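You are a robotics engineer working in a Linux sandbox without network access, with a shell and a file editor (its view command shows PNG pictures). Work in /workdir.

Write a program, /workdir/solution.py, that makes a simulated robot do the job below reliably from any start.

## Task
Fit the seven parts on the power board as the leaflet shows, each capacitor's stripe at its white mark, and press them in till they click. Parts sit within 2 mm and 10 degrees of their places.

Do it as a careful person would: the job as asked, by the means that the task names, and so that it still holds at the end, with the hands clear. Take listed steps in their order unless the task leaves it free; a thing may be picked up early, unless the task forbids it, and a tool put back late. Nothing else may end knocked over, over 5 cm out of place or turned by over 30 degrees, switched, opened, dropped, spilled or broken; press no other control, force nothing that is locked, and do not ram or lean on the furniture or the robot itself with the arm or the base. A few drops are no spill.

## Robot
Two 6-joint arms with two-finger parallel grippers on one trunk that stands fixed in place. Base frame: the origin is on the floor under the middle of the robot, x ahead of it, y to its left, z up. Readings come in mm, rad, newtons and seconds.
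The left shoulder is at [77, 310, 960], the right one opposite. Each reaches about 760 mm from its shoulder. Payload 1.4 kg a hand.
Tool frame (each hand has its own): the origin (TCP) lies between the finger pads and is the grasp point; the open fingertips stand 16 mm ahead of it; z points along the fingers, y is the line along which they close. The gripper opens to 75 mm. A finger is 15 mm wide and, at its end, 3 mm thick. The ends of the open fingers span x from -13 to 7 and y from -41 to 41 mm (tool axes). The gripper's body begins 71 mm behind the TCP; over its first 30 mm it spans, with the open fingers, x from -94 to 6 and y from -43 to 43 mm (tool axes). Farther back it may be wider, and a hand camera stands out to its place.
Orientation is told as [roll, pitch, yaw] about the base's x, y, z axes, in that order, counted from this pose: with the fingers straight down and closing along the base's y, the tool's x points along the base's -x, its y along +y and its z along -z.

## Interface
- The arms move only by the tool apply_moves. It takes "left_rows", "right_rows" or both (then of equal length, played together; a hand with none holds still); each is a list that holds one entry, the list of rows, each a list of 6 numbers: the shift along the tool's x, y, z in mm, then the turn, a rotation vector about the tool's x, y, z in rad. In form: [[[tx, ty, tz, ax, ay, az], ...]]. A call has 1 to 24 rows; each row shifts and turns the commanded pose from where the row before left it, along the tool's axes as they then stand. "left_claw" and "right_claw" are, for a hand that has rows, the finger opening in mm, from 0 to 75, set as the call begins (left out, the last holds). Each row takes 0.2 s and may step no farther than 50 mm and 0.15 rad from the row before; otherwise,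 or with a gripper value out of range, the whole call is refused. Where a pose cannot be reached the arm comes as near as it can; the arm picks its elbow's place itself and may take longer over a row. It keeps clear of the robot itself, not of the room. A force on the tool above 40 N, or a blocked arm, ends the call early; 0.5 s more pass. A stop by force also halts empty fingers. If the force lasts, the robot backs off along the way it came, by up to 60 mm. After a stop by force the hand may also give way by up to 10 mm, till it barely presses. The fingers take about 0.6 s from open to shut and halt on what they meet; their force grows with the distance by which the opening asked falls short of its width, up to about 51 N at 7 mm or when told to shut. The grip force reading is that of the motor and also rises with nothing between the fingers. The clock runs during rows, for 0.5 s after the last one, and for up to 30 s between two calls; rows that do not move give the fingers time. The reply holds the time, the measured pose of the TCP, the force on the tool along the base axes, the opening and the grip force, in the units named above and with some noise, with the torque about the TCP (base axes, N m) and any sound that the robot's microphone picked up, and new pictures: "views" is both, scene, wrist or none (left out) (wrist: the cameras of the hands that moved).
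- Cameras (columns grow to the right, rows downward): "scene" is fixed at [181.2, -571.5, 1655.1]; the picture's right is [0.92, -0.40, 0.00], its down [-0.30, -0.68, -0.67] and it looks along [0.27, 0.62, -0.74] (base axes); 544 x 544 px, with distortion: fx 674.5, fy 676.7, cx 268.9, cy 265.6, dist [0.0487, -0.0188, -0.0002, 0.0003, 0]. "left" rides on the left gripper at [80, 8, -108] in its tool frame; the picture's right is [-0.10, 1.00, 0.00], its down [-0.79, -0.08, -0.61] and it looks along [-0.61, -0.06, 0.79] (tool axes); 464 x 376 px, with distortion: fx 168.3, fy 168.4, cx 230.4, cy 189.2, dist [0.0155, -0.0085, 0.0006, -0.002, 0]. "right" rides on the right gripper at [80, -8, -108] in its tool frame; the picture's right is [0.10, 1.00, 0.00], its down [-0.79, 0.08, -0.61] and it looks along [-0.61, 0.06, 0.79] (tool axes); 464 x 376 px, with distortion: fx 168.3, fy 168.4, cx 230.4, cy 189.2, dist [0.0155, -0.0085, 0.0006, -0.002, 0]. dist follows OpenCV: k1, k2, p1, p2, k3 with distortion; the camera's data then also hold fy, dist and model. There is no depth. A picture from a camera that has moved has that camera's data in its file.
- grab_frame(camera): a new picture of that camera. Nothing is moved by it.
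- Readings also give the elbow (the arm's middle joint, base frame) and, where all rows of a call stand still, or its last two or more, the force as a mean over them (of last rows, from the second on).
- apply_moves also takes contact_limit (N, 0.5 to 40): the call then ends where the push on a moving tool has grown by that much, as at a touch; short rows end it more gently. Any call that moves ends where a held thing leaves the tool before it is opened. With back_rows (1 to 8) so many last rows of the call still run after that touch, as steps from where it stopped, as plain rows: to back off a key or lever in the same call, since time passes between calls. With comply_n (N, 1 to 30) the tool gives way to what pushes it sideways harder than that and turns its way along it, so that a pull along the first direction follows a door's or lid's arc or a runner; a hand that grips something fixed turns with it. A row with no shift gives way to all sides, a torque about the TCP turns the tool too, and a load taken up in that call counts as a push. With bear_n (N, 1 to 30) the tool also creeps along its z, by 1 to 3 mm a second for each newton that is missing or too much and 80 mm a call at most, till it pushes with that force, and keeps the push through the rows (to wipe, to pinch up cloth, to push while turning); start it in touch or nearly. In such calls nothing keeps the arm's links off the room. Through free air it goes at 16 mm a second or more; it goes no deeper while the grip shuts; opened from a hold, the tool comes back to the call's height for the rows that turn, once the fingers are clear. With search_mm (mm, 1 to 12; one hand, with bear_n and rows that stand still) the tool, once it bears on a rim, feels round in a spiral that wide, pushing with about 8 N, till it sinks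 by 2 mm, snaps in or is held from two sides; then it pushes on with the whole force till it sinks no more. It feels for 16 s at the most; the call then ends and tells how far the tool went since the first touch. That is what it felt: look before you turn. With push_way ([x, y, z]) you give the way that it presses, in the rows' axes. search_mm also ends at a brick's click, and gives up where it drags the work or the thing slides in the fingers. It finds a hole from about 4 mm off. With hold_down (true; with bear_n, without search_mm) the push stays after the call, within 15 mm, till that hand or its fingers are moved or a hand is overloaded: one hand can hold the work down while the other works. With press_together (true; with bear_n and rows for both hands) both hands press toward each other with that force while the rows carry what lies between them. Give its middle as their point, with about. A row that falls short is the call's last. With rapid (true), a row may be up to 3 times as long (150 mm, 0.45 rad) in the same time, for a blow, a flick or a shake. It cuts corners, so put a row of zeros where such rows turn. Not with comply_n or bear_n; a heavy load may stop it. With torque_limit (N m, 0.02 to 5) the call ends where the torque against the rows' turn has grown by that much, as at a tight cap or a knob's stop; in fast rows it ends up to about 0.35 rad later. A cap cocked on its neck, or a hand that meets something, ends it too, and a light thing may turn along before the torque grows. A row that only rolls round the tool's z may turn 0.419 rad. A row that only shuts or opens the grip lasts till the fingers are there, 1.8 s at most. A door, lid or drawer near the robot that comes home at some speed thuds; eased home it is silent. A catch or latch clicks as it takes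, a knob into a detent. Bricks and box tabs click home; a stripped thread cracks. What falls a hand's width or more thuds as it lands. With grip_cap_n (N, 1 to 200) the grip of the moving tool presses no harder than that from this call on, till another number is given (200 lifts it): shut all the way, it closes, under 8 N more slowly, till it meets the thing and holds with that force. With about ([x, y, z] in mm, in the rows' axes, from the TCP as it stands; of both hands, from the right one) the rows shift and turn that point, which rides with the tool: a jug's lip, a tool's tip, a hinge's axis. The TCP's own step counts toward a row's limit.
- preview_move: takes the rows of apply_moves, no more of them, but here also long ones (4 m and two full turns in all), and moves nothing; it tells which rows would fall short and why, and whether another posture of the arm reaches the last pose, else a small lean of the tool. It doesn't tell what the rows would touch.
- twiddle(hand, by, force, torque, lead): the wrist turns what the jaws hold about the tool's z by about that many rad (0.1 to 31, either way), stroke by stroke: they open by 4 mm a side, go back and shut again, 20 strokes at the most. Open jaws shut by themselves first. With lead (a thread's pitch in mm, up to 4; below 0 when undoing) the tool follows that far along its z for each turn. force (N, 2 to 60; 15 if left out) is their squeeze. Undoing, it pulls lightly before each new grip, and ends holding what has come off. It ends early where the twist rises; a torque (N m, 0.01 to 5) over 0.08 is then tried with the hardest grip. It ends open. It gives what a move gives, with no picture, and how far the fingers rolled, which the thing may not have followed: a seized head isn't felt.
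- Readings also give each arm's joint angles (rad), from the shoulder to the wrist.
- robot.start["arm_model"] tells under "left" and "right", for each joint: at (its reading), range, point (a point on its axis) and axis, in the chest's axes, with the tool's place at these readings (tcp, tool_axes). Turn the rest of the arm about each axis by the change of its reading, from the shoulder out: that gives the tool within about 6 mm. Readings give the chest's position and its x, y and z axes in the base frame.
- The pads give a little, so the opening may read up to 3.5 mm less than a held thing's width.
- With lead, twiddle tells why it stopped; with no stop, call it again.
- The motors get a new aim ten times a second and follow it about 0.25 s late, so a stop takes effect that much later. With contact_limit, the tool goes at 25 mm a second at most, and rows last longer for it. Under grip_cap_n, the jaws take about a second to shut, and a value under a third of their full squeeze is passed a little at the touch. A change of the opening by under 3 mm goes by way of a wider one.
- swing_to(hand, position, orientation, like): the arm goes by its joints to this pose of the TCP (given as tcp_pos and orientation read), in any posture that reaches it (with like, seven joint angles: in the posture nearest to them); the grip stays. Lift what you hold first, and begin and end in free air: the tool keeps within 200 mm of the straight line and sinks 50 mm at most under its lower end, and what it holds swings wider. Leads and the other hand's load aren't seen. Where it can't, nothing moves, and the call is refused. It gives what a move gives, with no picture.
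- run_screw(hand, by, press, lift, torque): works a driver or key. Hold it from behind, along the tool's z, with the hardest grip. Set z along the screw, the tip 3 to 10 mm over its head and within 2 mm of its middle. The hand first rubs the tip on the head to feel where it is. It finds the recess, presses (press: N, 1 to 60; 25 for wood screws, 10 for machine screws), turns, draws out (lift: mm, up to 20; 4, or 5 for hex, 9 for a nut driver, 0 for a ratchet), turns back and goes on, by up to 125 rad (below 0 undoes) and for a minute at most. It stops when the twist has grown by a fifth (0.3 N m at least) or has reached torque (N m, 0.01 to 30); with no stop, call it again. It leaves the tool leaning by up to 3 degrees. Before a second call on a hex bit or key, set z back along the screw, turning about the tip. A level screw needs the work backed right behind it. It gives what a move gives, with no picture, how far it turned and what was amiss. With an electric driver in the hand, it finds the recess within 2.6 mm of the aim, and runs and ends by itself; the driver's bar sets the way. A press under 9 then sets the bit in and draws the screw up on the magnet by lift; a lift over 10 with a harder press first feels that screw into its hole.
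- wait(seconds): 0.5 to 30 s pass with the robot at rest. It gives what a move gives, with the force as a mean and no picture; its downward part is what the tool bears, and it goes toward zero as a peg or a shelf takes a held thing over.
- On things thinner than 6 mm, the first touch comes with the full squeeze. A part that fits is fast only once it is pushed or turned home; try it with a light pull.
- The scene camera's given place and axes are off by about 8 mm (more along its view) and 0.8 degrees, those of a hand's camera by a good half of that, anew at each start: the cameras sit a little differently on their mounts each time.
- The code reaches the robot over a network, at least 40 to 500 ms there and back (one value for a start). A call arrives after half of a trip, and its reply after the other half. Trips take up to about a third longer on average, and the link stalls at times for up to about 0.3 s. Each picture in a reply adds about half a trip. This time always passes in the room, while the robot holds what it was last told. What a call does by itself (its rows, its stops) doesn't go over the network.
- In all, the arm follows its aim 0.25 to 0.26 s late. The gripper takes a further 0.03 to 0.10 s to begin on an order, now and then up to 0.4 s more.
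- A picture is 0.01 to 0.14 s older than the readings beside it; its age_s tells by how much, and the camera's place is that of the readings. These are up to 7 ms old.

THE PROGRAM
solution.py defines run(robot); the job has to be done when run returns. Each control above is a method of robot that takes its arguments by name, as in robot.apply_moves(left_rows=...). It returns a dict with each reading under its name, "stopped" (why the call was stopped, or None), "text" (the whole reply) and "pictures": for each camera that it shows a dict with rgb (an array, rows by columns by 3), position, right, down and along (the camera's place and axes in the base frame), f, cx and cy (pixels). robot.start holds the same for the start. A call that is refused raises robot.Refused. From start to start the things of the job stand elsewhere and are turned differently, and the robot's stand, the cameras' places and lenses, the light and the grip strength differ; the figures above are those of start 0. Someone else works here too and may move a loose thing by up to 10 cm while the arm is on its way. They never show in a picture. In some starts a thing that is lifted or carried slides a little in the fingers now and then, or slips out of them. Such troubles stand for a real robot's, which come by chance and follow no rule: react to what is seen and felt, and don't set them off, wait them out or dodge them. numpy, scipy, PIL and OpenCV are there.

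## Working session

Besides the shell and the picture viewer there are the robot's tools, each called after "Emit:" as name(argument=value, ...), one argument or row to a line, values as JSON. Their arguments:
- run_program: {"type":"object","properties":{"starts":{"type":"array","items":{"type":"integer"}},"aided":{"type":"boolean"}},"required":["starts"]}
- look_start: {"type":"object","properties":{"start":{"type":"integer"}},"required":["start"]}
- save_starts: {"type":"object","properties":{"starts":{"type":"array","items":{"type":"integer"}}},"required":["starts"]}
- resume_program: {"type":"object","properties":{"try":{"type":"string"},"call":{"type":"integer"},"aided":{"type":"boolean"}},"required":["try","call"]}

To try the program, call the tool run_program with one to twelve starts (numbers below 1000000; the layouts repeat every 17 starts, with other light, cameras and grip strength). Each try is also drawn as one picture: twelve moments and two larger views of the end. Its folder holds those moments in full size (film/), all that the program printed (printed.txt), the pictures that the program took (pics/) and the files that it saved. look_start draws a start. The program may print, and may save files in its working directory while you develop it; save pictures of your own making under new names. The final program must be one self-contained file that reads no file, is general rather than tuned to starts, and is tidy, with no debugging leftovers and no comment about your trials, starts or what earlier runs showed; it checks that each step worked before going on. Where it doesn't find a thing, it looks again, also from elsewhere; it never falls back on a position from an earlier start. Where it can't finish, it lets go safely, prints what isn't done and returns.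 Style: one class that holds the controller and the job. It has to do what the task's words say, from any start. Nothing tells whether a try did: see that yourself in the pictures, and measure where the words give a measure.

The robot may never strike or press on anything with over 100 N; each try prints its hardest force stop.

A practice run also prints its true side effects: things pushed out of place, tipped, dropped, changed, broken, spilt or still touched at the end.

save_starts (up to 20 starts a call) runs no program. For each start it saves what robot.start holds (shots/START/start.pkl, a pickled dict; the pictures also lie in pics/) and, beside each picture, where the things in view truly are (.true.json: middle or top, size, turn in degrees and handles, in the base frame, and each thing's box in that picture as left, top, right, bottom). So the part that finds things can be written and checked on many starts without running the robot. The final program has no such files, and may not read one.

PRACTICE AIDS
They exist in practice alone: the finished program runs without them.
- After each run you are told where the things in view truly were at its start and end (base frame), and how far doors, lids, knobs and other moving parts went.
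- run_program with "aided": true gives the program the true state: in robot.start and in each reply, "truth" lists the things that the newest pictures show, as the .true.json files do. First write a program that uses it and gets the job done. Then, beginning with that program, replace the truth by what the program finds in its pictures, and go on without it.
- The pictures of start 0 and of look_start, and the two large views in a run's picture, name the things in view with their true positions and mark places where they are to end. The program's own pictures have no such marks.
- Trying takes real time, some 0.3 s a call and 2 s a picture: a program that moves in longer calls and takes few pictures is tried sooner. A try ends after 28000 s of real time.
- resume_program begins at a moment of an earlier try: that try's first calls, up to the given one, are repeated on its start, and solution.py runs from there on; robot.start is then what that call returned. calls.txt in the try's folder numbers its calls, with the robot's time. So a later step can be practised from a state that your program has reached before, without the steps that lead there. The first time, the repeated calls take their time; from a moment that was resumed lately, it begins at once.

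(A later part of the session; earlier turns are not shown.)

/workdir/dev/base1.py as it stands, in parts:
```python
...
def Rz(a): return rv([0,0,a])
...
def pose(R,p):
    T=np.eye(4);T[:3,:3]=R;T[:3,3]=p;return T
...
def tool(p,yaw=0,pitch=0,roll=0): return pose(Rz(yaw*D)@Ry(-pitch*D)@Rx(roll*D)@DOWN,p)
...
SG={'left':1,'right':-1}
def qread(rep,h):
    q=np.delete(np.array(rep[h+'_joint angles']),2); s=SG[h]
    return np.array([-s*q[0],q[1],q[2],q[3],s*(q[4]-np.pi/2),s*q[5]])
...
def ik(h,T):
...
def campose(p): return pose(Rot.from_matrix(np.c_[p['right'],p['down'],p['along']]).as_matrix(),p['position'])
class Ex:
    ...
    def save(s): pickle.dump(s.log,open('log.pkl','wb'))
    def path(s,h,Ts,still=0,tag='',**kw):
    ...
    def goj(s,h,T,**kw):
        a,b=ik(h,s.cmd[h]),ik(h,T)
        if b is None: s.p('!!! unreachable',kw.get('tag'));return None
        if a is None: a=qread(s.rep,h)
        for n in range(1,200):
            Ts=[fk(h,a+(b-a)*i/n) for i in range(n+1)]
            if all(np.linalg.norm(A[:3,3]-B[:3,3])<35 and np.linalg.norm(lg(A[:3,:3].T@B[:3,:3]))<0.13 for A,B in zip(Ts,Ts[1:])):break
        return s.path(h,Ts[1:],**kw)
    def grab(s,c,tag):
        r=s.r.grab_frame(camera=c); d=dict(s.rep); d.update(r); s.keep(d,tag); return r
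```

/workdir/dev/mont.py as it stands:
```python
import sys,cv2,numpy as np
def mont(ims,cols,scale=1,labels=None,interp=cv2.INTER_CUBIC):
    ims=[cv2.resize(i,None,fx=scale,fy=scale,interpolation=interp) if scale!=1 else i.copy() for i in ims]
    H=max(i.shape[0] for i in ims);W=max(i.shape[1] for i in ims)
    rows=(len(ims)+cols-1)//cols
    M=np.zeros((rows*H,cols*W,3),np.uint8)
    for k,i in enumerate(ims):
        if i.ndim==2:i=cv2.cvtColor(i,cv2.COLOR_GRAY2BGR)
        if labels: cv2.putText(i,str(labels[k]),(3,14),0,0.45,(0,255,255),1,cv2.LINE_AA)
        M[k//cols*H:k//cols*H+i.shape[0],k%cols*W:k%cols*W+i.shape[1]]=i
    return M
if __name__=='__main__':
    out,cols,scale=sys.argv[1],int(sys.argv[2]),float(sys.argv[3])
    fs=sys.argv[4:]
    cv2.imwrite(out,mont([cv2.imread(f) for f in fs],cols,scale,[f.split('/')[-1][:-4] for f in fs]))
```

```bash
cd /workdir; cat > dev/t3.py <<'E'
import sys; sys.path.insert(0,'dev')
from base1 import *
L=pickle.load(open('runs/004_start16/log.pkl','rb'))
h='right';q0=ik(h,L[1]['cmd'][h]);print(q0)
np.set_printoptions(precision=0)
for j in range(6):
    S=[r for r in L if r['tag']==f'j{j}']
    print(j,'cmd',np.array([1000*(ik(h,r['cmd'][h])-q0)[j] for r in S]))
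    print(j,'got',np.array([1000*(qread(r,h)-q0)[j] for r in S]))
for r in L[1:2]+L[21:-6:20]+L[-7:]: print(r['tag'],r['clock'],1000*(qread(r,h)-q0),r['right_ft_force'])
E
python3 dev/t3.py; ls -la --time-style=full-iso runs/004_start16/
```

```text
[0.5  0.54 1.52 0.82 0.01 0.03]
0 cmd [  4.   8.  12.  16.  20.  16.  12.   8.   4.   0.  -4.  -8. -12. -16. -20. -16. -12.  -8.  -4.   0.]
0 got [  0.   3.   5.  12.  12.  12.  10.   8.   7.   1.  -2.  -6.  -9. -13. -16. -13. -14. -11. -11.  -9.]
1 cmd [  5.  10.  15.  20.  25.  20.  15.  10.   5.   0.  -5. -10. -15. -20. -25. -20. -15. -10.  -5.   0.]
1 got [ -4.  -2.   5.   7.  10.  12.  12.  10.  10.  10.  10.   9.   2.   2. -11.  -9.  -9.  -9.  -9.  -9.]
2 cmd [  5.  10.  15.  20.  25.  20.  15.  10.   5.   0.  -5. -10. -15. -20. -25. -20. -15. -10.  -5.   0.]
2 got [ -1.   4.   7.   9.  18.  18.  14.  14.   2.   2.  -1.  -5. -12. -22. -31. -27. -24.  -8.  -3.  -3.]
3 cmd [  8.  16.  24.  32.  40.  32.  24.  16.   8.   0.  -8. -16. -24. -32. -40. -32. -24. -16.  -8.   0.]
3 got [ -2.  10.  14.  27.  40.  40.  27.  21.  15.  10.   5.  -9. -18. -21. -23. -27. -28. -20. -14.  -7.]
4 cmd [  8.  16.  24.  32.  40.  32.  24.  16.   8.   0.  -8. -16. -24. -32. -40. -32. -24. -16.  -8.   0.]
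4 got [  4.  12.  12.  23.  39.  37.  28.  23.  14.   7.  -0.  -3. -17. -21. -33. -31. -24. -24. -17.  -9.]
5 cmd [  8.  16.  24.  32.  40.  32.  24.  16.   8.   0.  -8. -16. -24. -32. -40. -32. -24. -16.  -8.   0.]
5 got [  1.   8.  17.  27.  34.  32.  29.  27.  18.   8.   8.  -3. -15. -13. -29. -29. -25. -27. -17.  -8.]
a 2.9 [-4. -9. 11.  1.  2. -6.] [-0.9, -1.2, -1.6]
j0 23.2 [-9. -4.  2.  3. -0.  1.] [-1.3, -0.4, -0.3]
j1 43.6 [-2. -9. -1.  0.  2. -1.] [-1.2, -1.2, -0.7]
j2 64.5 [ 0. -0. -3. -4. -2. -1.] [0.3, -0.5, -0.1]
j3 84.7 [-2. -0.  0. -7.  2.  1.] [0.7, 0.8, -0.4]
j4 104.9 [ 0. -0.  0.  1. -9.  1.] [0.4, 0.8, 0.4]
j5 125.4 [-2. -0. -1.  3. -0. -8.] [-0.4, -1.5, -0.7]
j5 125.4 [-2. -0. -1.  3. -0. -8.] [-0.4, -1.5, -0.7]
wait 129.2 [-2. -0. -3.  3. -0. -8.] [-1.5, 0.2, -0.4]
wait 133.0 [-2. -0. -3.  3. -0. -8.] [-1.5, -1.0, -0.5]
wait 136.8 [-2. -0. -3.  3. -0. -6.] [-0.9, -0.3, -1.1]
wait 140.6 [-4. -0. -5.  3. -0. -6.] [1.0, 0.7, -0.8]
close 142.8 [-2. -0. -5.  3. -0. -4.] [-1.3, -0.1, -0.3]
open 145.0 [-2. -0. -5.  3. -0. -4.] [0.1, -0.9, -0.2]
total 3332
drwxr-xr-x 4 agent agent    4096 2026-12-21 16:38:10.988846115 +0000 .
drwxr-xr-x 5 agent agent    4096 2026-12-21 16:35:55.632841450 +0000 ..
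-rw-r--r-- 1 agent agent    2809 1970-01-01 00:00:00.000000000 +0000 calls.txt
drwxr-xr-x 2 agent agent    4096 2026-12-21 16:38:10.932846113 +0000 film
-rw-r--r-- 1 agent agent 1150639 1970-01-01 00:00:00.000000000 +0000 film.png
-rw-r--r-- 1 agent agent 2215354 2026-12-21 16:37:58.748845693 +0000 log.pkl
-rw-r--r-- 1 agent agent   14744 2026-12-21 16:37:58.740845693 +0000 out.txt
drwxr-xr-x 2 agent agent    4096 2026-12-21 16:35:57.174476238 +0000 pics
-rw-r--r-- 1 agent agent       0 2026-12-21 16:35:56.971190499 +0000 printed.txt
-rw-r--r-- 1 agent agent    4826 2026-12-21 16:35:55.643831297 +0000 solution.py
```

```bash
cd /workdir; cat > dev/camu.py <<'E'
from base1 import *
def Kof(p): return np.array([[p['f'],0,p['cx']],[0,p.get('fy',p['f']),p['cy']],[0,0,1.]])
def rays(p,uv,C=None):
    C=campose(p) if C is None else C
    n=cv2.undistortPoints(np.array(uv,float).reshape(-1,1,2),Kof(p),np.array(p['dist'],float)).reshape(-1,2)
    return C[:3,3],np.c_[n,np.ones(len(n))]@C[:3,:3].T
def onplane(p,uv,z,C=None):
    o,d=rays(p,uv,C); return o+d*((z-o[2])/d[:,2])[:,None]
def proj(p,X,C=None):
    C=campose(p) if C is None else C
    Y=(np.array(X,float).reshape(-1,3)-C[:3,3])@C[:3,:3]
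    x,y=Y[:,0]/Y[:,2],Y[:,1]/Y[:,2];k1,k2,p1,p2,k3=p['dist'];r=x*x+y*y;g=1+r*(k1+r*(k2+r*k3))
    return np.c_[(x*g+2*p1*x*y+p2*(r+2*x*x))*p['f']+p['cx'],(y*g+p1*(r+2*y*y)+2*p2*x*y)*p['fy']+p['cy']]
E
cat > dev/t4.py <<'E'
import sys; sys.path.insert(0,'dev')
from camu import *
from mont import mont
ims=[]
for i in range(17):
    p=pickle.load(open(f'shots/{i}/start.pkl','rb'))['pictures']['scene']
    xs,ys=np.meshgrid(np.arange(760,180,-2.),np.arange(420,-420,-2.),indexing='ij')
    uv=proj(p,np.c_[xs.ravel(),ys.ravel(),np.full(xs.size,785)]).reshape(*xs.shape,2).astype(np.float32)
    im=cv2.remap(p['rgb'][:,:,::-1],uv[...,0],uv[...,1],cv2.INTER_LINEAR)
    for x in range(200,760,100): cv2.line(im,(0,(760-x)//2),(420,(760-x)//2),(0,255,255) if x==400 else (0,90,90),1)
    for y in range(-400,420,100): cv2.line(im,((420-y)//2,0),((420-y)//2,300),(0,255,255) if y==0 else (0,90,90),1)
    ims.append(im)
cv2.imwrite('pics/a.png',mont(ims,4,1,list(range(17))))
E
python3 dev/t4.py
```

```text
(no output)
```

View /workdir/pics/a.png

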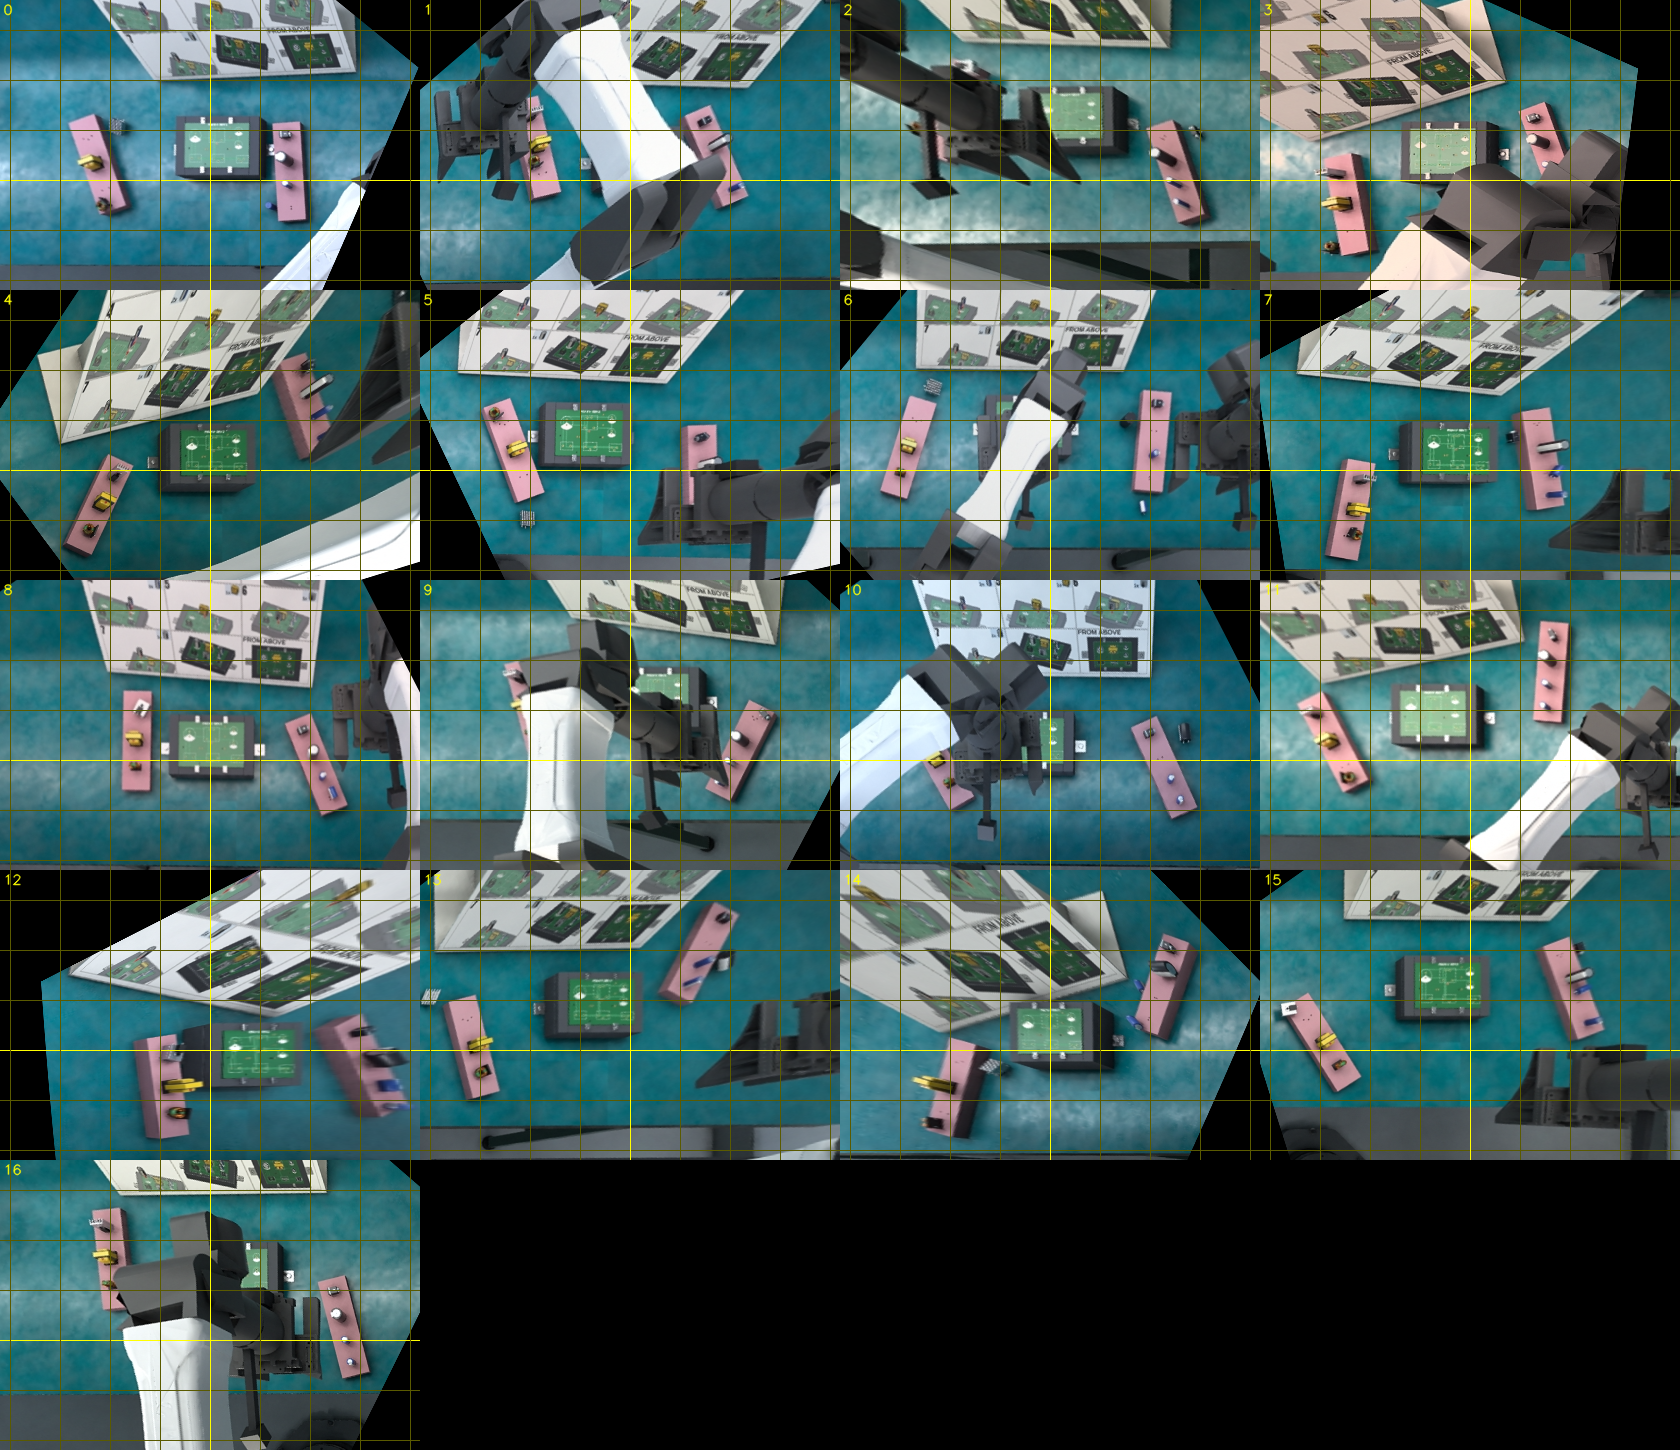

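```bash
cd /workdir; cat >> dev/base1.py <<'E'
def bycam(h,c,yaw,pitch,roll=0):
    T=tool([0,0,0],yaw,pitch,roll);T[:3,3]=np.array(c)-T[:3,:3]@[80,8*SG[h],-108];return T
HOME={h:tool([300,300*SG[h],950],0,20) for h in SG}
E
cat > dev/p1.py <<'E'
def plan():
    P=[]
    for h in ('right','left'):
        s=-SG[h]
        for c,yaw,pit in [((385,0,935),30*s,10),((345,-35*s,880),0*s+10*s,28),((345,20*s,880),10*s,28),((385,-35*s,875),10*s,32),((385,25*s,875),15*s,32),((400,-75*s,875),75*s,30),((450,-75*s,875),80*s,30),((400,-25*s,875),75*s,30),((450,-25*s,875),80*s,32)]:
            P.append((h,bycam(h,c,yaw,pit),'board'))
        P.append((h,tool([420,-60*s,900],30*s,30),None))
        if h=='right':
            for c,yaw,pit in [((470,-130,860),0,62),((470,-20,860),0,62),((490,-130,960),0,75),((490,0,960),0,75),((490,110,960),10,75)]:
                P.append((h,bycam(h,np.array(c)-[60,0,0],yaw,pit),'leaf'))
            P.append((h,tool([420,-60*s,950],30*s,50),None))
        P.append((h,HOME[h],None))
    return P
def run(robot):
    e=Ex(robot)
    for h in SG: e.goj(h,HOME[h],tag='home')
    for h,T,tag in plan():
        e.goj(h,T,still=3,tag=tag or 'via',views='wrist' if tag else None)
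    A=tool([380,60,930],-60,70)
    for claw in (75,14):
      e.goj('left',A,still=3,tag='A',claw=claw,views='wrist')
      for c,yaw,pit in [((330,-20,1040),60,0),((340,-60,1000),50,15),((290,0,1000),30,15)]:
        e.goj('right',bycam('right',c,yaw,pit+30),still=3,tag='fing',views='wrist') if 0 else None
    e.save()
E
cat dev/base1.py dev/p1.py > solution.py; python3 - <<'E'
import sys; sys.path.insert(0,'/workdir')
from solution import *
for h,T,tag in plan(): print(h,tag,T[:3,3],ik(h,T))
E
```

```text
right board [465.47  55.7  842.53] None
right board [463.11  -6.05 822.2 ] [ 0.67  0.75  1.46  0.5  -0.22 -0.44]
right board [463.11  48.95 822.2 ] [ 0.75  0.9   1.18  0.64 -0.26 -0.52]
right board [506.79  -5.4  825.8 ] [ 0.62  0.83  1.32  0.48 -0.23 -0.39]
right board [503.74  65.1  825.8 ] [ 0.73  1.02  0.97  0.65 -0.24 -0.4 ]
right board [424.18  46.15 821.47] [0.71 0.75 1.46 0.49 0.29 0.53]
right board [463.53  47.8  821.47] [0.65 0.9  1.19 0.65 0.34 0.67]
right board [424.18  96.15 821.47] [0.79 0.88 1.22 0.57 0.25 0.46]
right board [463.84  99.56 825.8 ] [0.72 1.03 0.94 0.72 0.34 0.59]
right None [420. -60. 900.] [ 0.6   0.35  1.77  0.49 -0.04 -0.06]
right leaf [ 542.92 -122.    879.93] [ 0.46  0.47  2.03 -0.39 -0.41 -0.23]
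right leaf [542.92 -12.   879.93] [ 0.68  0.66  1.7  -0.18 -0.59 -0.36]
right leaf [ 555.03 -122.   1009.32] [ 0.48  0.25  1.96 -0.35 -0.46 -0.13]
right leaf [ 555.03    8.   1009.32] [ 0.73  0.52  1.57 -0.17 -0.7  -0.23]
right leaf [ 551.74  139.59 1009.32] [ 0.88  0.84  1.03  0.03 -0.67 -0.22]
right None [420. -60. 950.] [ 0.61  0.07  2.08  0.12 -0.06 -0.05]
right None [ 300. -300.  950.] [ 0.   -0.28  2.18  0.89 -0.    0.  ]
left board [465.47 -55.7  842.53] None
left board [463.11   6.05 822.2 ] [-0.67  0.75  1.46  0.5   0.22  0.44]
left board [463.11 -48.95 822.2 ] [-0.75  0.9   1.18  0.64  0.26  0.52]
left board [506.79   5.4  825.8 ] [-0.62  0.83  1.32  0.48  0.23  0.39]
left board [503.74 -65.1  825.8 ] [-0.73  1.02  0.97  0.65  0.24  0.4 ]
left board [424.18 -46.15 821.47] [-0.71  0.75  1.46  0.49 -0.29 -0.53]
left board [463.53 -47.8  821.47] [-0.65  0.9   1.19  0.65 -0.34 -0.67]
left board [424.18 -96.15 821.47] [-0.79  0.88  1.22  0.57 -0.25 -0.46]
left board [463.84 -99.56 825.8 ] [-0.72  1.03  0.94  0.72 -0.34 -0.59]
left None [420.  60. 900.] [-0.6   0.35  1.77  0.49  0.04  0.06]
left None [300. 300. 950.] [ 0.   -0.28  2.18  0.89 -0.    0.  ]
```

```bash
cd /workdir; python3 - <<'E'
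s=open('dev/p1.py').read()
s=s.replace("((385,0,935),30*s,10)","((345,0,925),30*s,20)")
i=s.index("    A=tool(");j=s.index("    e.save()")
s=s[:i]+'''    for h,T,tag,claw in plan2():
        e.goj(h,T,still=3,tag=tag or 'via',claw=claw)
        if tag:
            e.grab('right',tag)
'''+s[j:]
s+='''
def plan2():
    P=[]
    A=tool([380,10,890],-80,80)
    P.append(('left',tool([380,100,900],-60,60),None,14))
    P.append(('left',A,None,14))
    B1=bycam('right',(320,-30,985),0,30); B2=bycam('right',(290,-20,1080),0,15)
    P.append(('right',B2,'fing',0))
    for roll in (0,-60,-100,60):
        X=A@pose(Rz(roll*D),[0,0,0])
        P.append(('left',X,'fing',14))
        P.append(('right',B1,'fing',0))
        P.append(('right',B2,None,0))
    return P
'''
open('dev/p1.py','w').write(s)
E
cat dev/base1.py dev/p1.py > solution.py; python3 - <<'E'
import sys; sys.path.insert(0,'/workdir')
from solution import *
for h,T,tag,c in plan2(): print(h,tag,T[:3,3],T[:3,0],ik(h,T))
print(ik('right',plan()[0][1]))
E
```

```text
left None [380. 100. 900.] [-0.25  0.43 -0.87] [-0.35  0.    2.49 -0.27 -0.59 -0.4 ]
left None [380.  10. 890.] [-0.03  0.17 -0.98] [-0.44  0.41  2.44 -0.99 -0.94 -0.24]
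right fing [395.23 -12.   996.39] [-0.97  0.   -0.26] [ 0.71  0.68  0.82  1.44 -0.17 -0.69]
left fing [380.  10. 890.] [-0.03  0.17 -0.98] [-0.44  0.41  2.44 -0.99 -0.94 -0.24]
right fing [443.28 -22.   931.47] [-0.87  0.   -0.5 ] [ 0.69  0.54  1.35  0.83 -0.32 -0.62]
right None [395.23 -12.   996.39] [-0.97  0.   -0.26] [ 0.71  0.68  0.82  1.44 -0.17 -0.69]
left fing [380.  10. 890.] [-0.87 -0.06 -0.49] [-0.36  0.56  2.31 -0.97 -1.01  0.76]
right fing [443.28 -22.   931.47] [-0.87  0.   -0.5 ] [ 0.69  0.54  1.35  0.83 -0.32 -0.62]
right None [395.23 -12.   996.39] [-0.97  0.   -0.26] [ 0.71  0.68  0.82  1.44 -0.17 -0.69]
left fing [380.  10. 890.] [-0.96 -0.2   0.17] [-0.34  0.67  2.3  -1.06 -1.03  1.45]
right fing [443.28 -22.   931.47] [-0.87  0.   -0.5 ] [ 0.69  0.54  1.35  0.83 -0.32 -0.62]
right None [395.23 -12.   996.39] [-0.97  0.   -0.26] [ 0.71  0.68  0.82  1.44 -0.17 -0.69]
left fing [380.  10. 890.] [ 0.84  0.24 -0.49] [-0.5   0.45  2.59 -1.19 -0.88 -1.26]
right fing [443.28 -22.   931.47] [-0.87  0.   -0.5 ] [ 0.69  0.54  1.35  0.83 -0.32 -0.62]
right None [395.23 -12.   996.39] [-0.97  0.   -0.26] [ 0.71  0.68  0.82  1.44 -0.17 -0.69]
[ 0.77  0.94  0.96  0.9  -0.08 -0.23]
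```

```bash
cd /workdir; sed -i 's/\[380,10,890\]/[380,10,915]/; s/(320,-30,985)/(320,-30,1010)/; s/(290,-20,1080),0,15/(280,-30,1090),0,20/; s/\[380,100,900\]/[380,100,930]/' dev/p1.py; cat dev/base1.py dev/p1.py > solution.py
```

```text
(no output)
```

Emit:
run_program(
  starts=[8],
  aided=true,
)

```text
start 8: the program ran to its end; ended at 117 s after 55 calls; force stops 0; side effects: none; picture: runs/005_start8/film.png
truly, at the start (base frame, mm): barrel jack middle [465.0, -184.0, 779.0], turned -67.0 degrees; ring choke middle [386.0, 153.0, 786.0], turned -90.0 degrees; small capacitor middle [341.0, -245.0, 782.0], turned 113.0 degrees; small capacitor middle [370.0, -223.0, 785.0], turned 23.0 degrees; transformer middle [441.0, 153.0, 786.0], turned -90.0 degrees; heat sink middle [501.0, 143.0, 783.0], turned -117.0 degrees; large capacitor middle [416.0, -204.0, 790.0], turned -157.0 degrees; right parts block middle [398.0, -211.0, 768.0], turned -67.0 degrees; left parts block middle [441.0, 153.0, 768.0], turned -90.0 degrees
truly, at the end (base frame, mm): barrel jack middle [465.0, -184.0, 779.0], turned -67.0 degrees; small capacitor middle [341.0, -245.0, 782.0], turned 113.0 degrees; small capacitor middle [370.0, -223.0, 785.0], turned 23.0 degrees; transformer middle [441.0, 153.0, 786.0], turned -90.0 degrees; heat sink middle [501.0, 143.0, 783.0], turned -117.0 degrees; large capacitor middle [416.0, -204.0, 790.0], turned -157.0 degrees; left parts block middle [441.0, 153.0, 768.0], turned -90.0 degrees; right parts block middle [398.0, -211.0, 768.0], turned -67.0 degrees; power board leaflet middle [668.0, 2.0, 893.0], turned -94.0 degrees
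```

```bash
cd /workdir; R=$(ls -d runs/*start8|tail -1); cut -c1-150 $R/out.txt | grep -v "^via" | head -50; ls $R/pics/*.png | xargs -n1 basename | tr '\n' ' '
```

```text
home left t 1.5 cmd [300. 300. 950.] err [0.3 3.6 0.4] [ 0.22  0.52 -0.32] F [0.5, 0.7, 0.7] w 75.4 0.2  
home right t 2.9 cmd [ 300. -300.  950.] err [0.8 3.1 1.4] [0.38 0.29 0.14] F [1.7, 0.5, 0.8] w 74.8 0.0  
board right t 7.3 cmd [438.09  62.98 850.87] err [ 1.51 -0.58  4.83] [ 0.43 -0.21  0.41] F [-1.5, -1.2, -0.7] w 74.8 0.0  
board right t 9.4 cmd [463.11  -6.05 822.2 ] err [-2.41  2.05 -5.4 ] [-0.54  0.7   0.9 ] F [1.0, 0.4, 0.0] w 74.8 0.0  
board right t 11.3 cmd [463.11  48.95 822.2 ] err [-1.31 -0.65  3.7 ] [ 0.28 -0.14  0.51] F [-2.1, -1.3, 0.4] w 74.8 0.1  
board right t 13.4 cmd [506.79  -5.4  825.8 ] err [-2.49  2.   -8.2 ] [-0.64  1.08 -0.07] F [1.7, 1.1, -0.9] w 74.8 0.1  
board right t 15.5 cmd [503.74  65.1  825.8 ] err [-0.44 -1.3   3.7 ] [ 0.41 -0.22  0.22] F [-1.0, -0.9, -0.2] w 74.8 0.1  
board right t 18.8 cmd [424.18  46.15 821.47] err [ 1.12  1.25 -5.57] [-0.23 -0.04 -0.46] F [1.0, 0.4, 0.1] w 74.8 0.1  
board right t 20.8 cmd [463.53  47.8  821.47] err [0.17 1.2  4.53] [ 0.28 -0.5  -0.45] F [-1.3, -1.0, 0.0] w 74.8 0.0  
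board right t 22.7 cmd [424.18  96.15 821.47] err [-0.18 -0.65 -0.67] [0.06 0.34 0.37] F [1.0, 0.6, -0.4] w 74.8 0.0  
board right t 24.6 cmd [463.84  99.56 825.8 ] err [-0.64 -0.56  4.6 ] [ 0.36 -0.75 -0.33] F [-1.8, -1.1, -0.1] w 74.8 0.1  
leaf right t 30.3 cmd [ 542.92 -122.    879.93] err [1.18 3.3  6.07] [-0.05 -0.22  0.87] F [0.0, -0.4, 0.8] w 74.8 0.1  
leaf right t 32.6 cmd [542.92 -12.   879.93] err [-0.42 -2.2   1.77] [ 0.13 -0.11  0.48] F [-1.7, -1.5, -0.4] w 74.8 0.1  
leaf right t 35.1 cmd [ 555.03 -122.   1009.32] err [ 0.87  3.6  -4.32] [-0.22  0.8  -0.09] F [1.6, 0.8, 0.0] w 74.8 0.1  
leaf right t 37.4 cmd [ 555.03    8.   1009.32] err [ 0.37 -2.6   0.88] [ 0.06 -0.11  0.51] F [-1.5, -0.9, 0.0] w 74.8 0.0  
leaf right t 39.7 cmd [ 551.74  139.59 1009.32] err [ 1.66 -3.59  4.98] [ 0.58 -0.2  -0.56] F [-0.9, -2.2, -0.6] w 74.8 0.0  
board left t 50.7 cmd [438.09 -62.98 850.87] err [-0.69 -0.92  4.23] [-0.58 -0.25 -0.56] F [-0.8, 2.7, -0.1] w 75.4 0.1  
board left t 52.8 cmd [463.11   6.05 822.2 ] err [-2.61 -2.45 -5.5 ] [ 0.34  1.03 -0.81] F [0.5, -0.1, -1.0] w 75.4 0.1  
board left t 54.7 cmd [463.11 -48.95 822.2 ] err [ 0.39 -0.05  3.3 ] [-0.61  0.03 -0.69] F [-1.2, 1.1, -0.6] w 75.4 0.1  
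board left t 56.8 cmd [506.79   5.4  825.8 ] err [ -2.89   1.7  -12.  ] [1.05 1.42 0.51] F [0.9, -0.4, -0.1] w 75.4 0.0  
board left t 58.9 cmd [503.74 -65.1  825.8 ] err [-0.44  0.7   3.3 ] [-0.41 -0.22 -0.11] F [-1.3, 1.1, 0.0] w 75.4 0.0  
board left t 62.2 cmd [424.18 -46.15 821.47] err [-2.48  1.35 -6.77] [0.74 0.67 0.26] F [0.7, -1.1, -0.3] w 75.4 0.0  
board left t 64.1 cmd [463.53 -47.8  821.47] err [ 0.47 -1.7   6.03] [-0.33 -0.91  0.51] F [-1.4, 1.1, 1.0] w 75.4 0.1  
board left t 66.0 cmd [424.18 -96.15 821.47] err [ 1.02 -0.45  7.13] [-0.19 -0.05 -0.8 ] F [-0.1, 0.1, 0.4] w 75.4 0.1  
board left t 67.9 cmd [463.84 -99.56 825.8 ] err [ 0.56 -0.24  6.9 ] [-0.29 -0.84  0.39] F [-3.1, 1.1, 0.8] w 75.4 0.0  
fing right t 83.2 cmd [ 392.11  -22.   1015.87] err [-1.31 -0.4   2.03] [0.75 0.12 0.5 ] F [-1.0, -1.8, -0.4] w 0.1 41.1  
fing left t 85.2 cmd [380.  10. 915.] err [3.7 0.1 1.7] [-0.04 -0.41  0.27] F [-1.0, 0.2, 0.9] w 14.2 0.1  
fing right t 87.5 cmd [443.28 -22.   956.47] err [-2.58  2.   -7.87] [-0.45  1.01 -0.08] F [1.0, 0.7, 0.5] w 0.1 40.4  
fing left t 93.2 cmd [380.  10. 915.] err [-1.9 -0.5 -0.3] [ 0.23 -0.39  0.25] F [-0.7, -0.1, 0.3] w 14.2 0.2  
fing right t 95.5 cmd [443.28 -22.   956.47] err [ 0.62  3.3  -0.87] [0.25 0.66 0.26] F [1.4, 1.1, 0.7] w 0.1 40.7  
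fing left t 100.5 cmd [380.  10. 915.] err [-1.4 -1.  -0.4] [ 0.57 -0.34  0.14] F [0.2, -0.3, 0.6] w 14.2 0.1  
fing right t 102.9 cmd [443.28 -22.   956.47] err [-1.98  3.4  -6.47] [ 0.    1.01 -0.17] F [0.8, 0.5, -0.3] w 0.1 40.6  
fing left t 111.9 cmd [380.  10. 915.] err [ 1.   1.2 -5. ] [ 0.11  0.87 -0.02] F [0.2, -0.4, -0.6] w 14.2 0.1  
fing right t 114.3 cmd [443.28 -22.   956.47] err [-2.68  2.9  -6.07] [-0.2   1.12  0.29] F [1.2, 1.6, 0.9] w 0.1 40.1  
000_left.png 000_right.png 000_scene.png 003_right.png 005_right.png 006_right.png 007_right.png 009_right.png 010_right.png 012_right.png 013_right.png 014_right.png 017_right.png 019_right.png 020_right.png 021_right.png 023_right.png 027_left.png 029_left.png 030_left.png 031_left.png 033_left.png 034_left.png 036_left.png 037_left.png 038_left.png 047_right.png 050_right.png 052_right.png 056_right.png 058_right.png 062_right.png 064_right.png 069_right.png 071_right.png 
```

```bash
cd /workdir; P=runs/005_start8/pics; python3 dev/mont.py pics/a.png 2 2 $P/005_right.png $P/009_right.png $P/017_right.png $P/019_right.png;  python3 dev/mont.py pics/b.png 3 1.4 $P/0{47,50,52,56,58,62,64,69,71}_right.png
```

```text
(no output)
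```

View /workdir/pics/a.png

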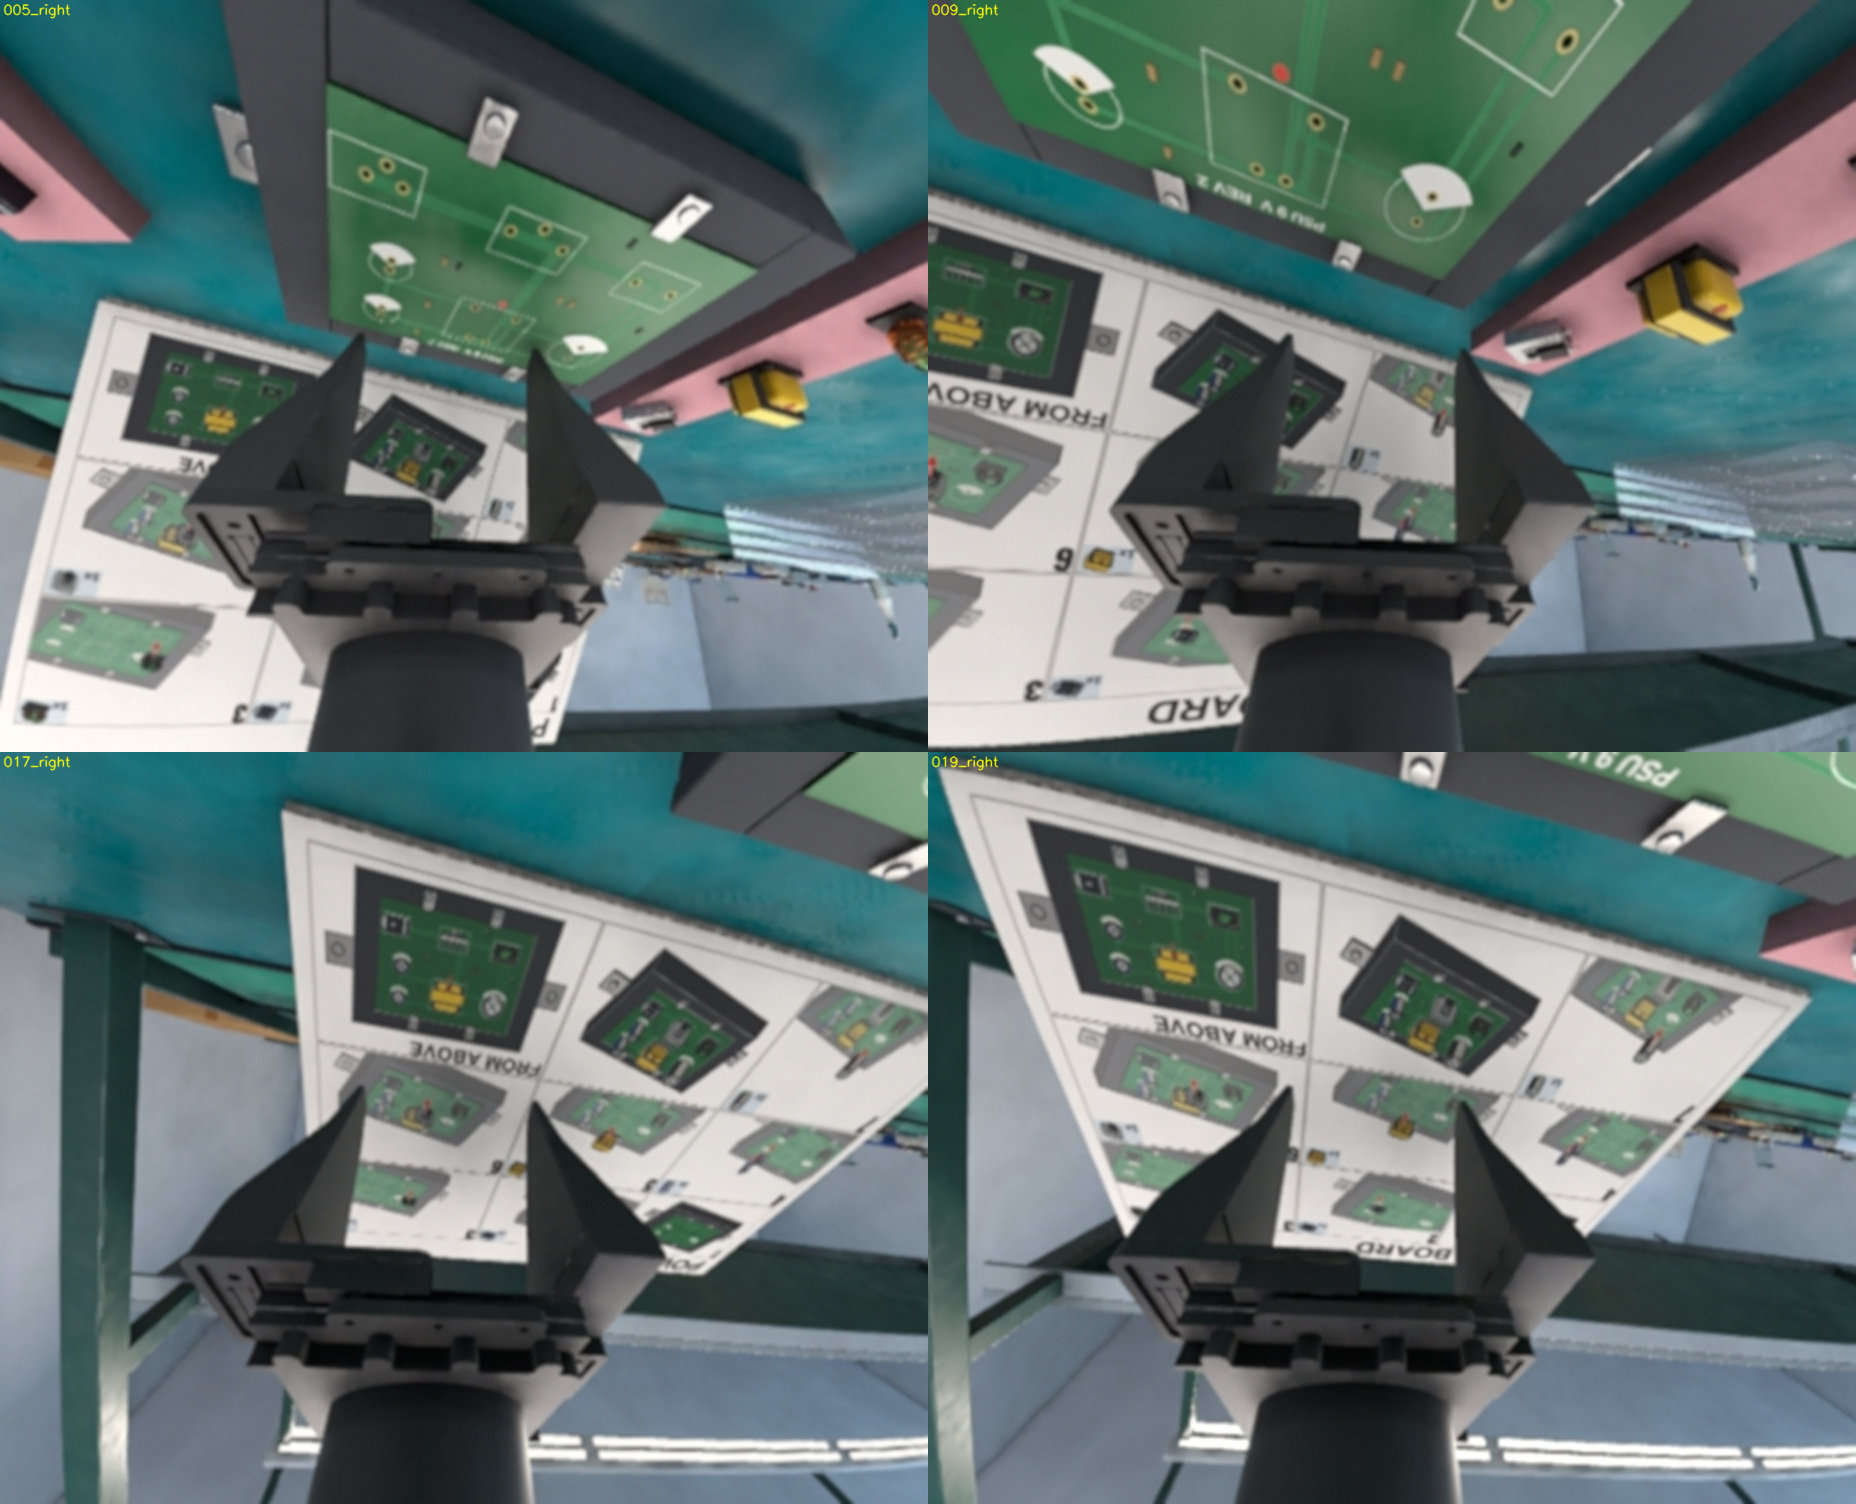

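View /workdir/pics/b.png

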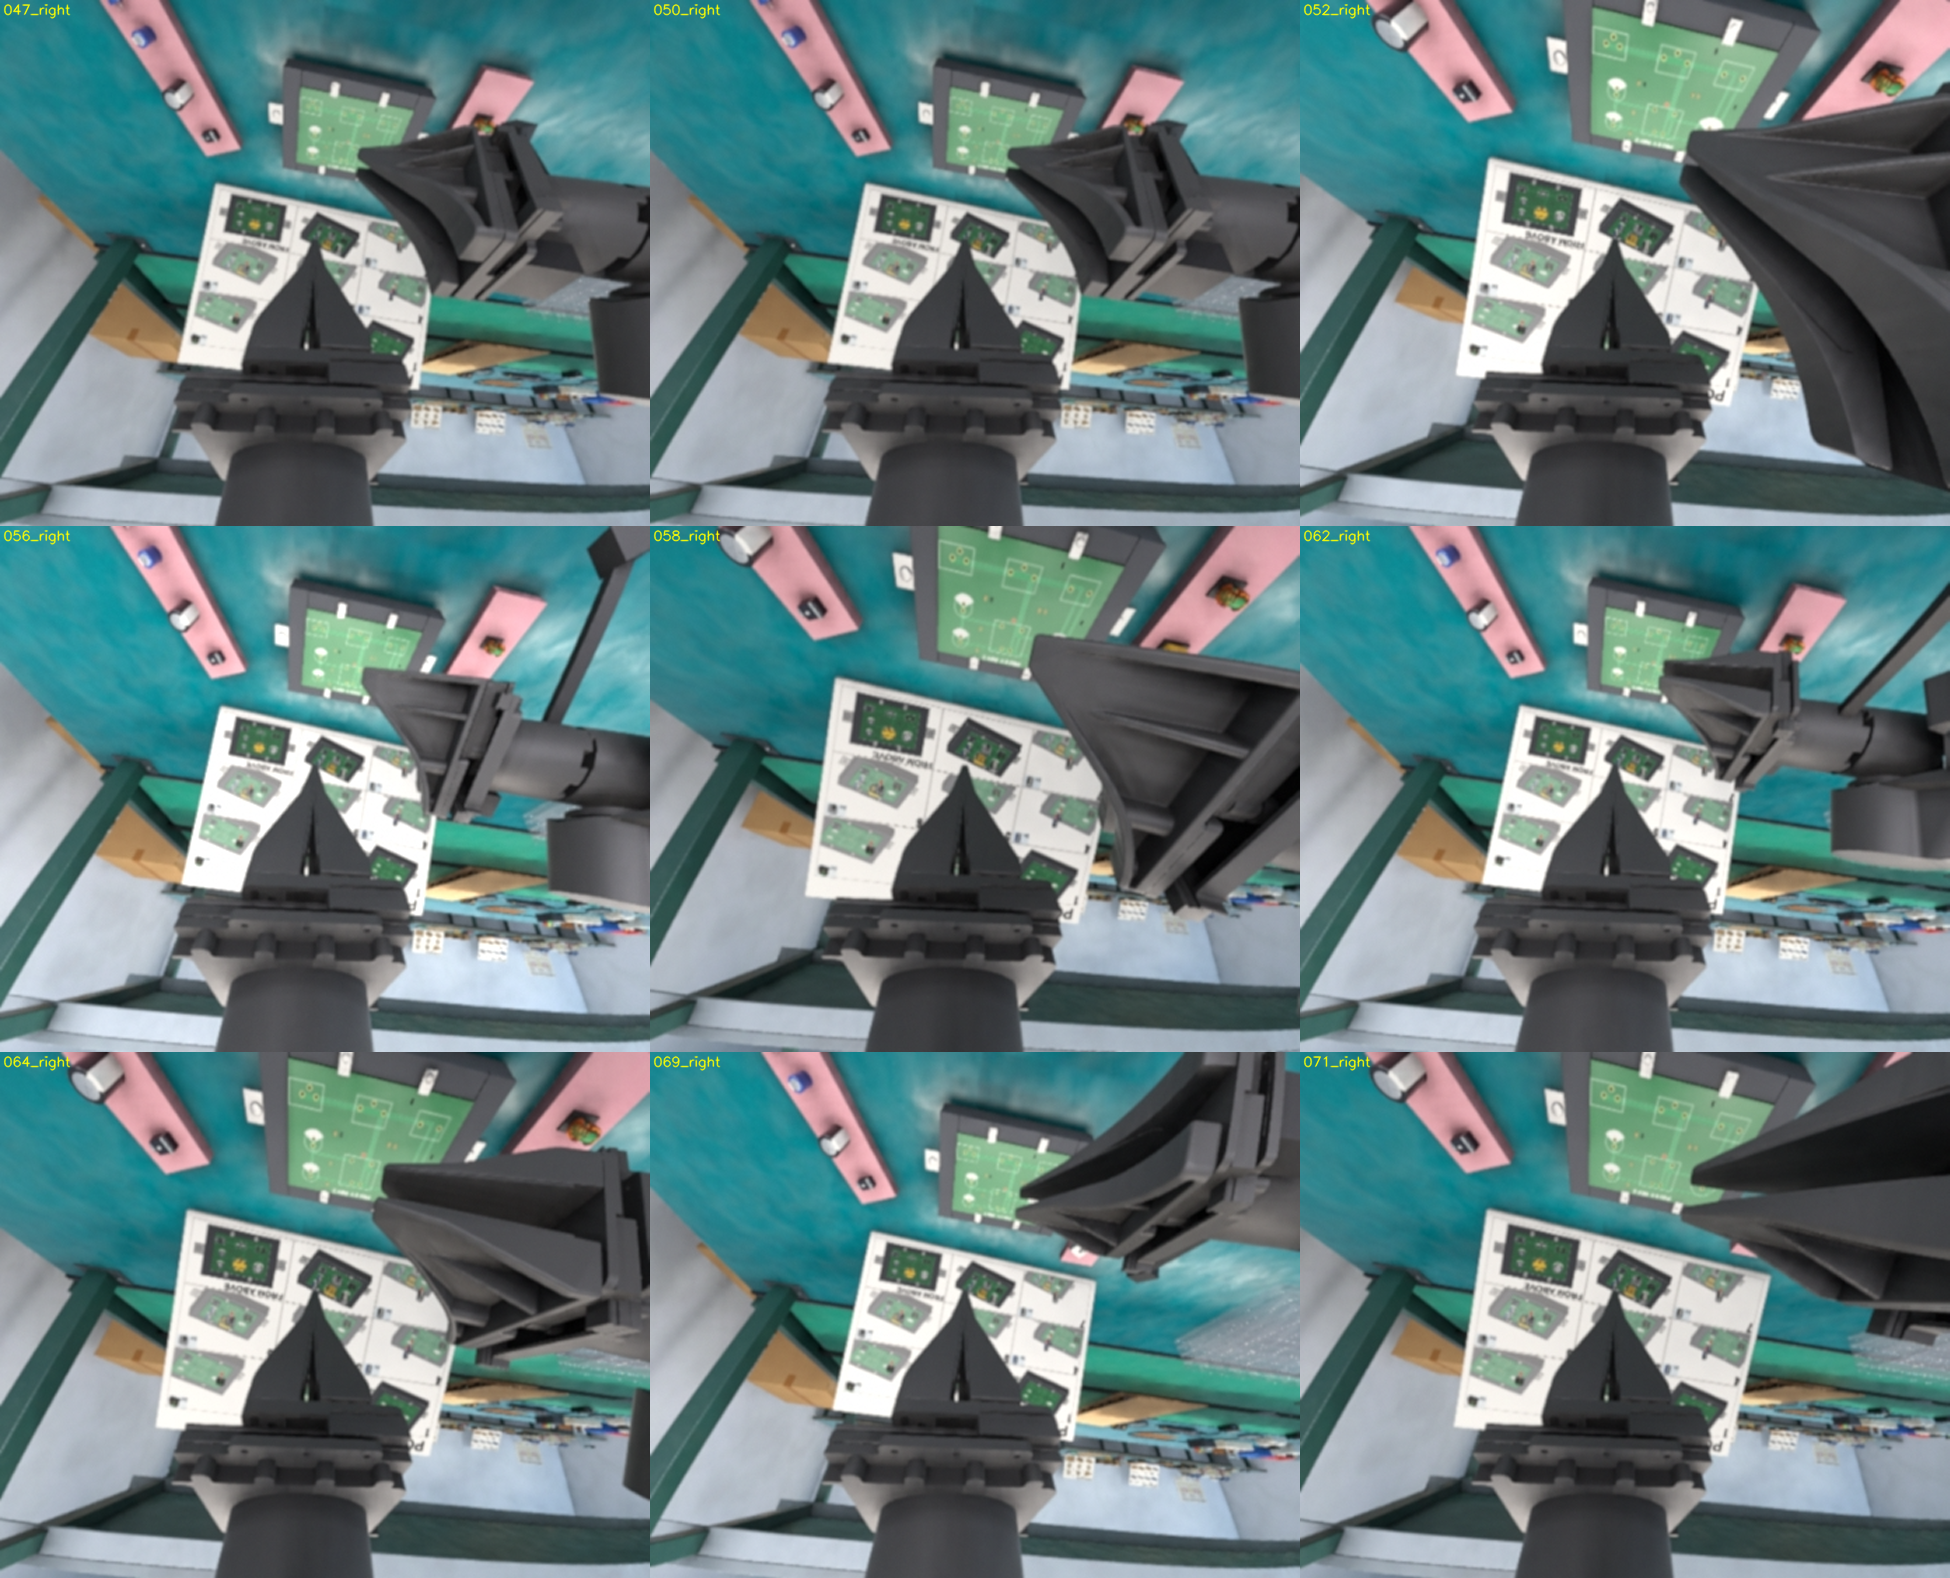

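```bash
cd /workdir; python3 - <<'E'
import sys; sys.path.insert(0,'dev')
from camu import *
from mont import mont
ims=[];lab=[]
for i in range(12):
    s=pickle.load(open(f'shots/{i}/start.pkl','rb'))
    for h in('left','right'):
        im=s['pictures'][h]['rgb'][140:376,50:410,::-1]
        ims.append((255*(im/255.)**0.6).astype(np.uint8));lab.append(f'{i}{h}')
cv2.imwrite('pics/a.png',mont(ims,4,1.1,lab))
E
```

```text
(no output)
```

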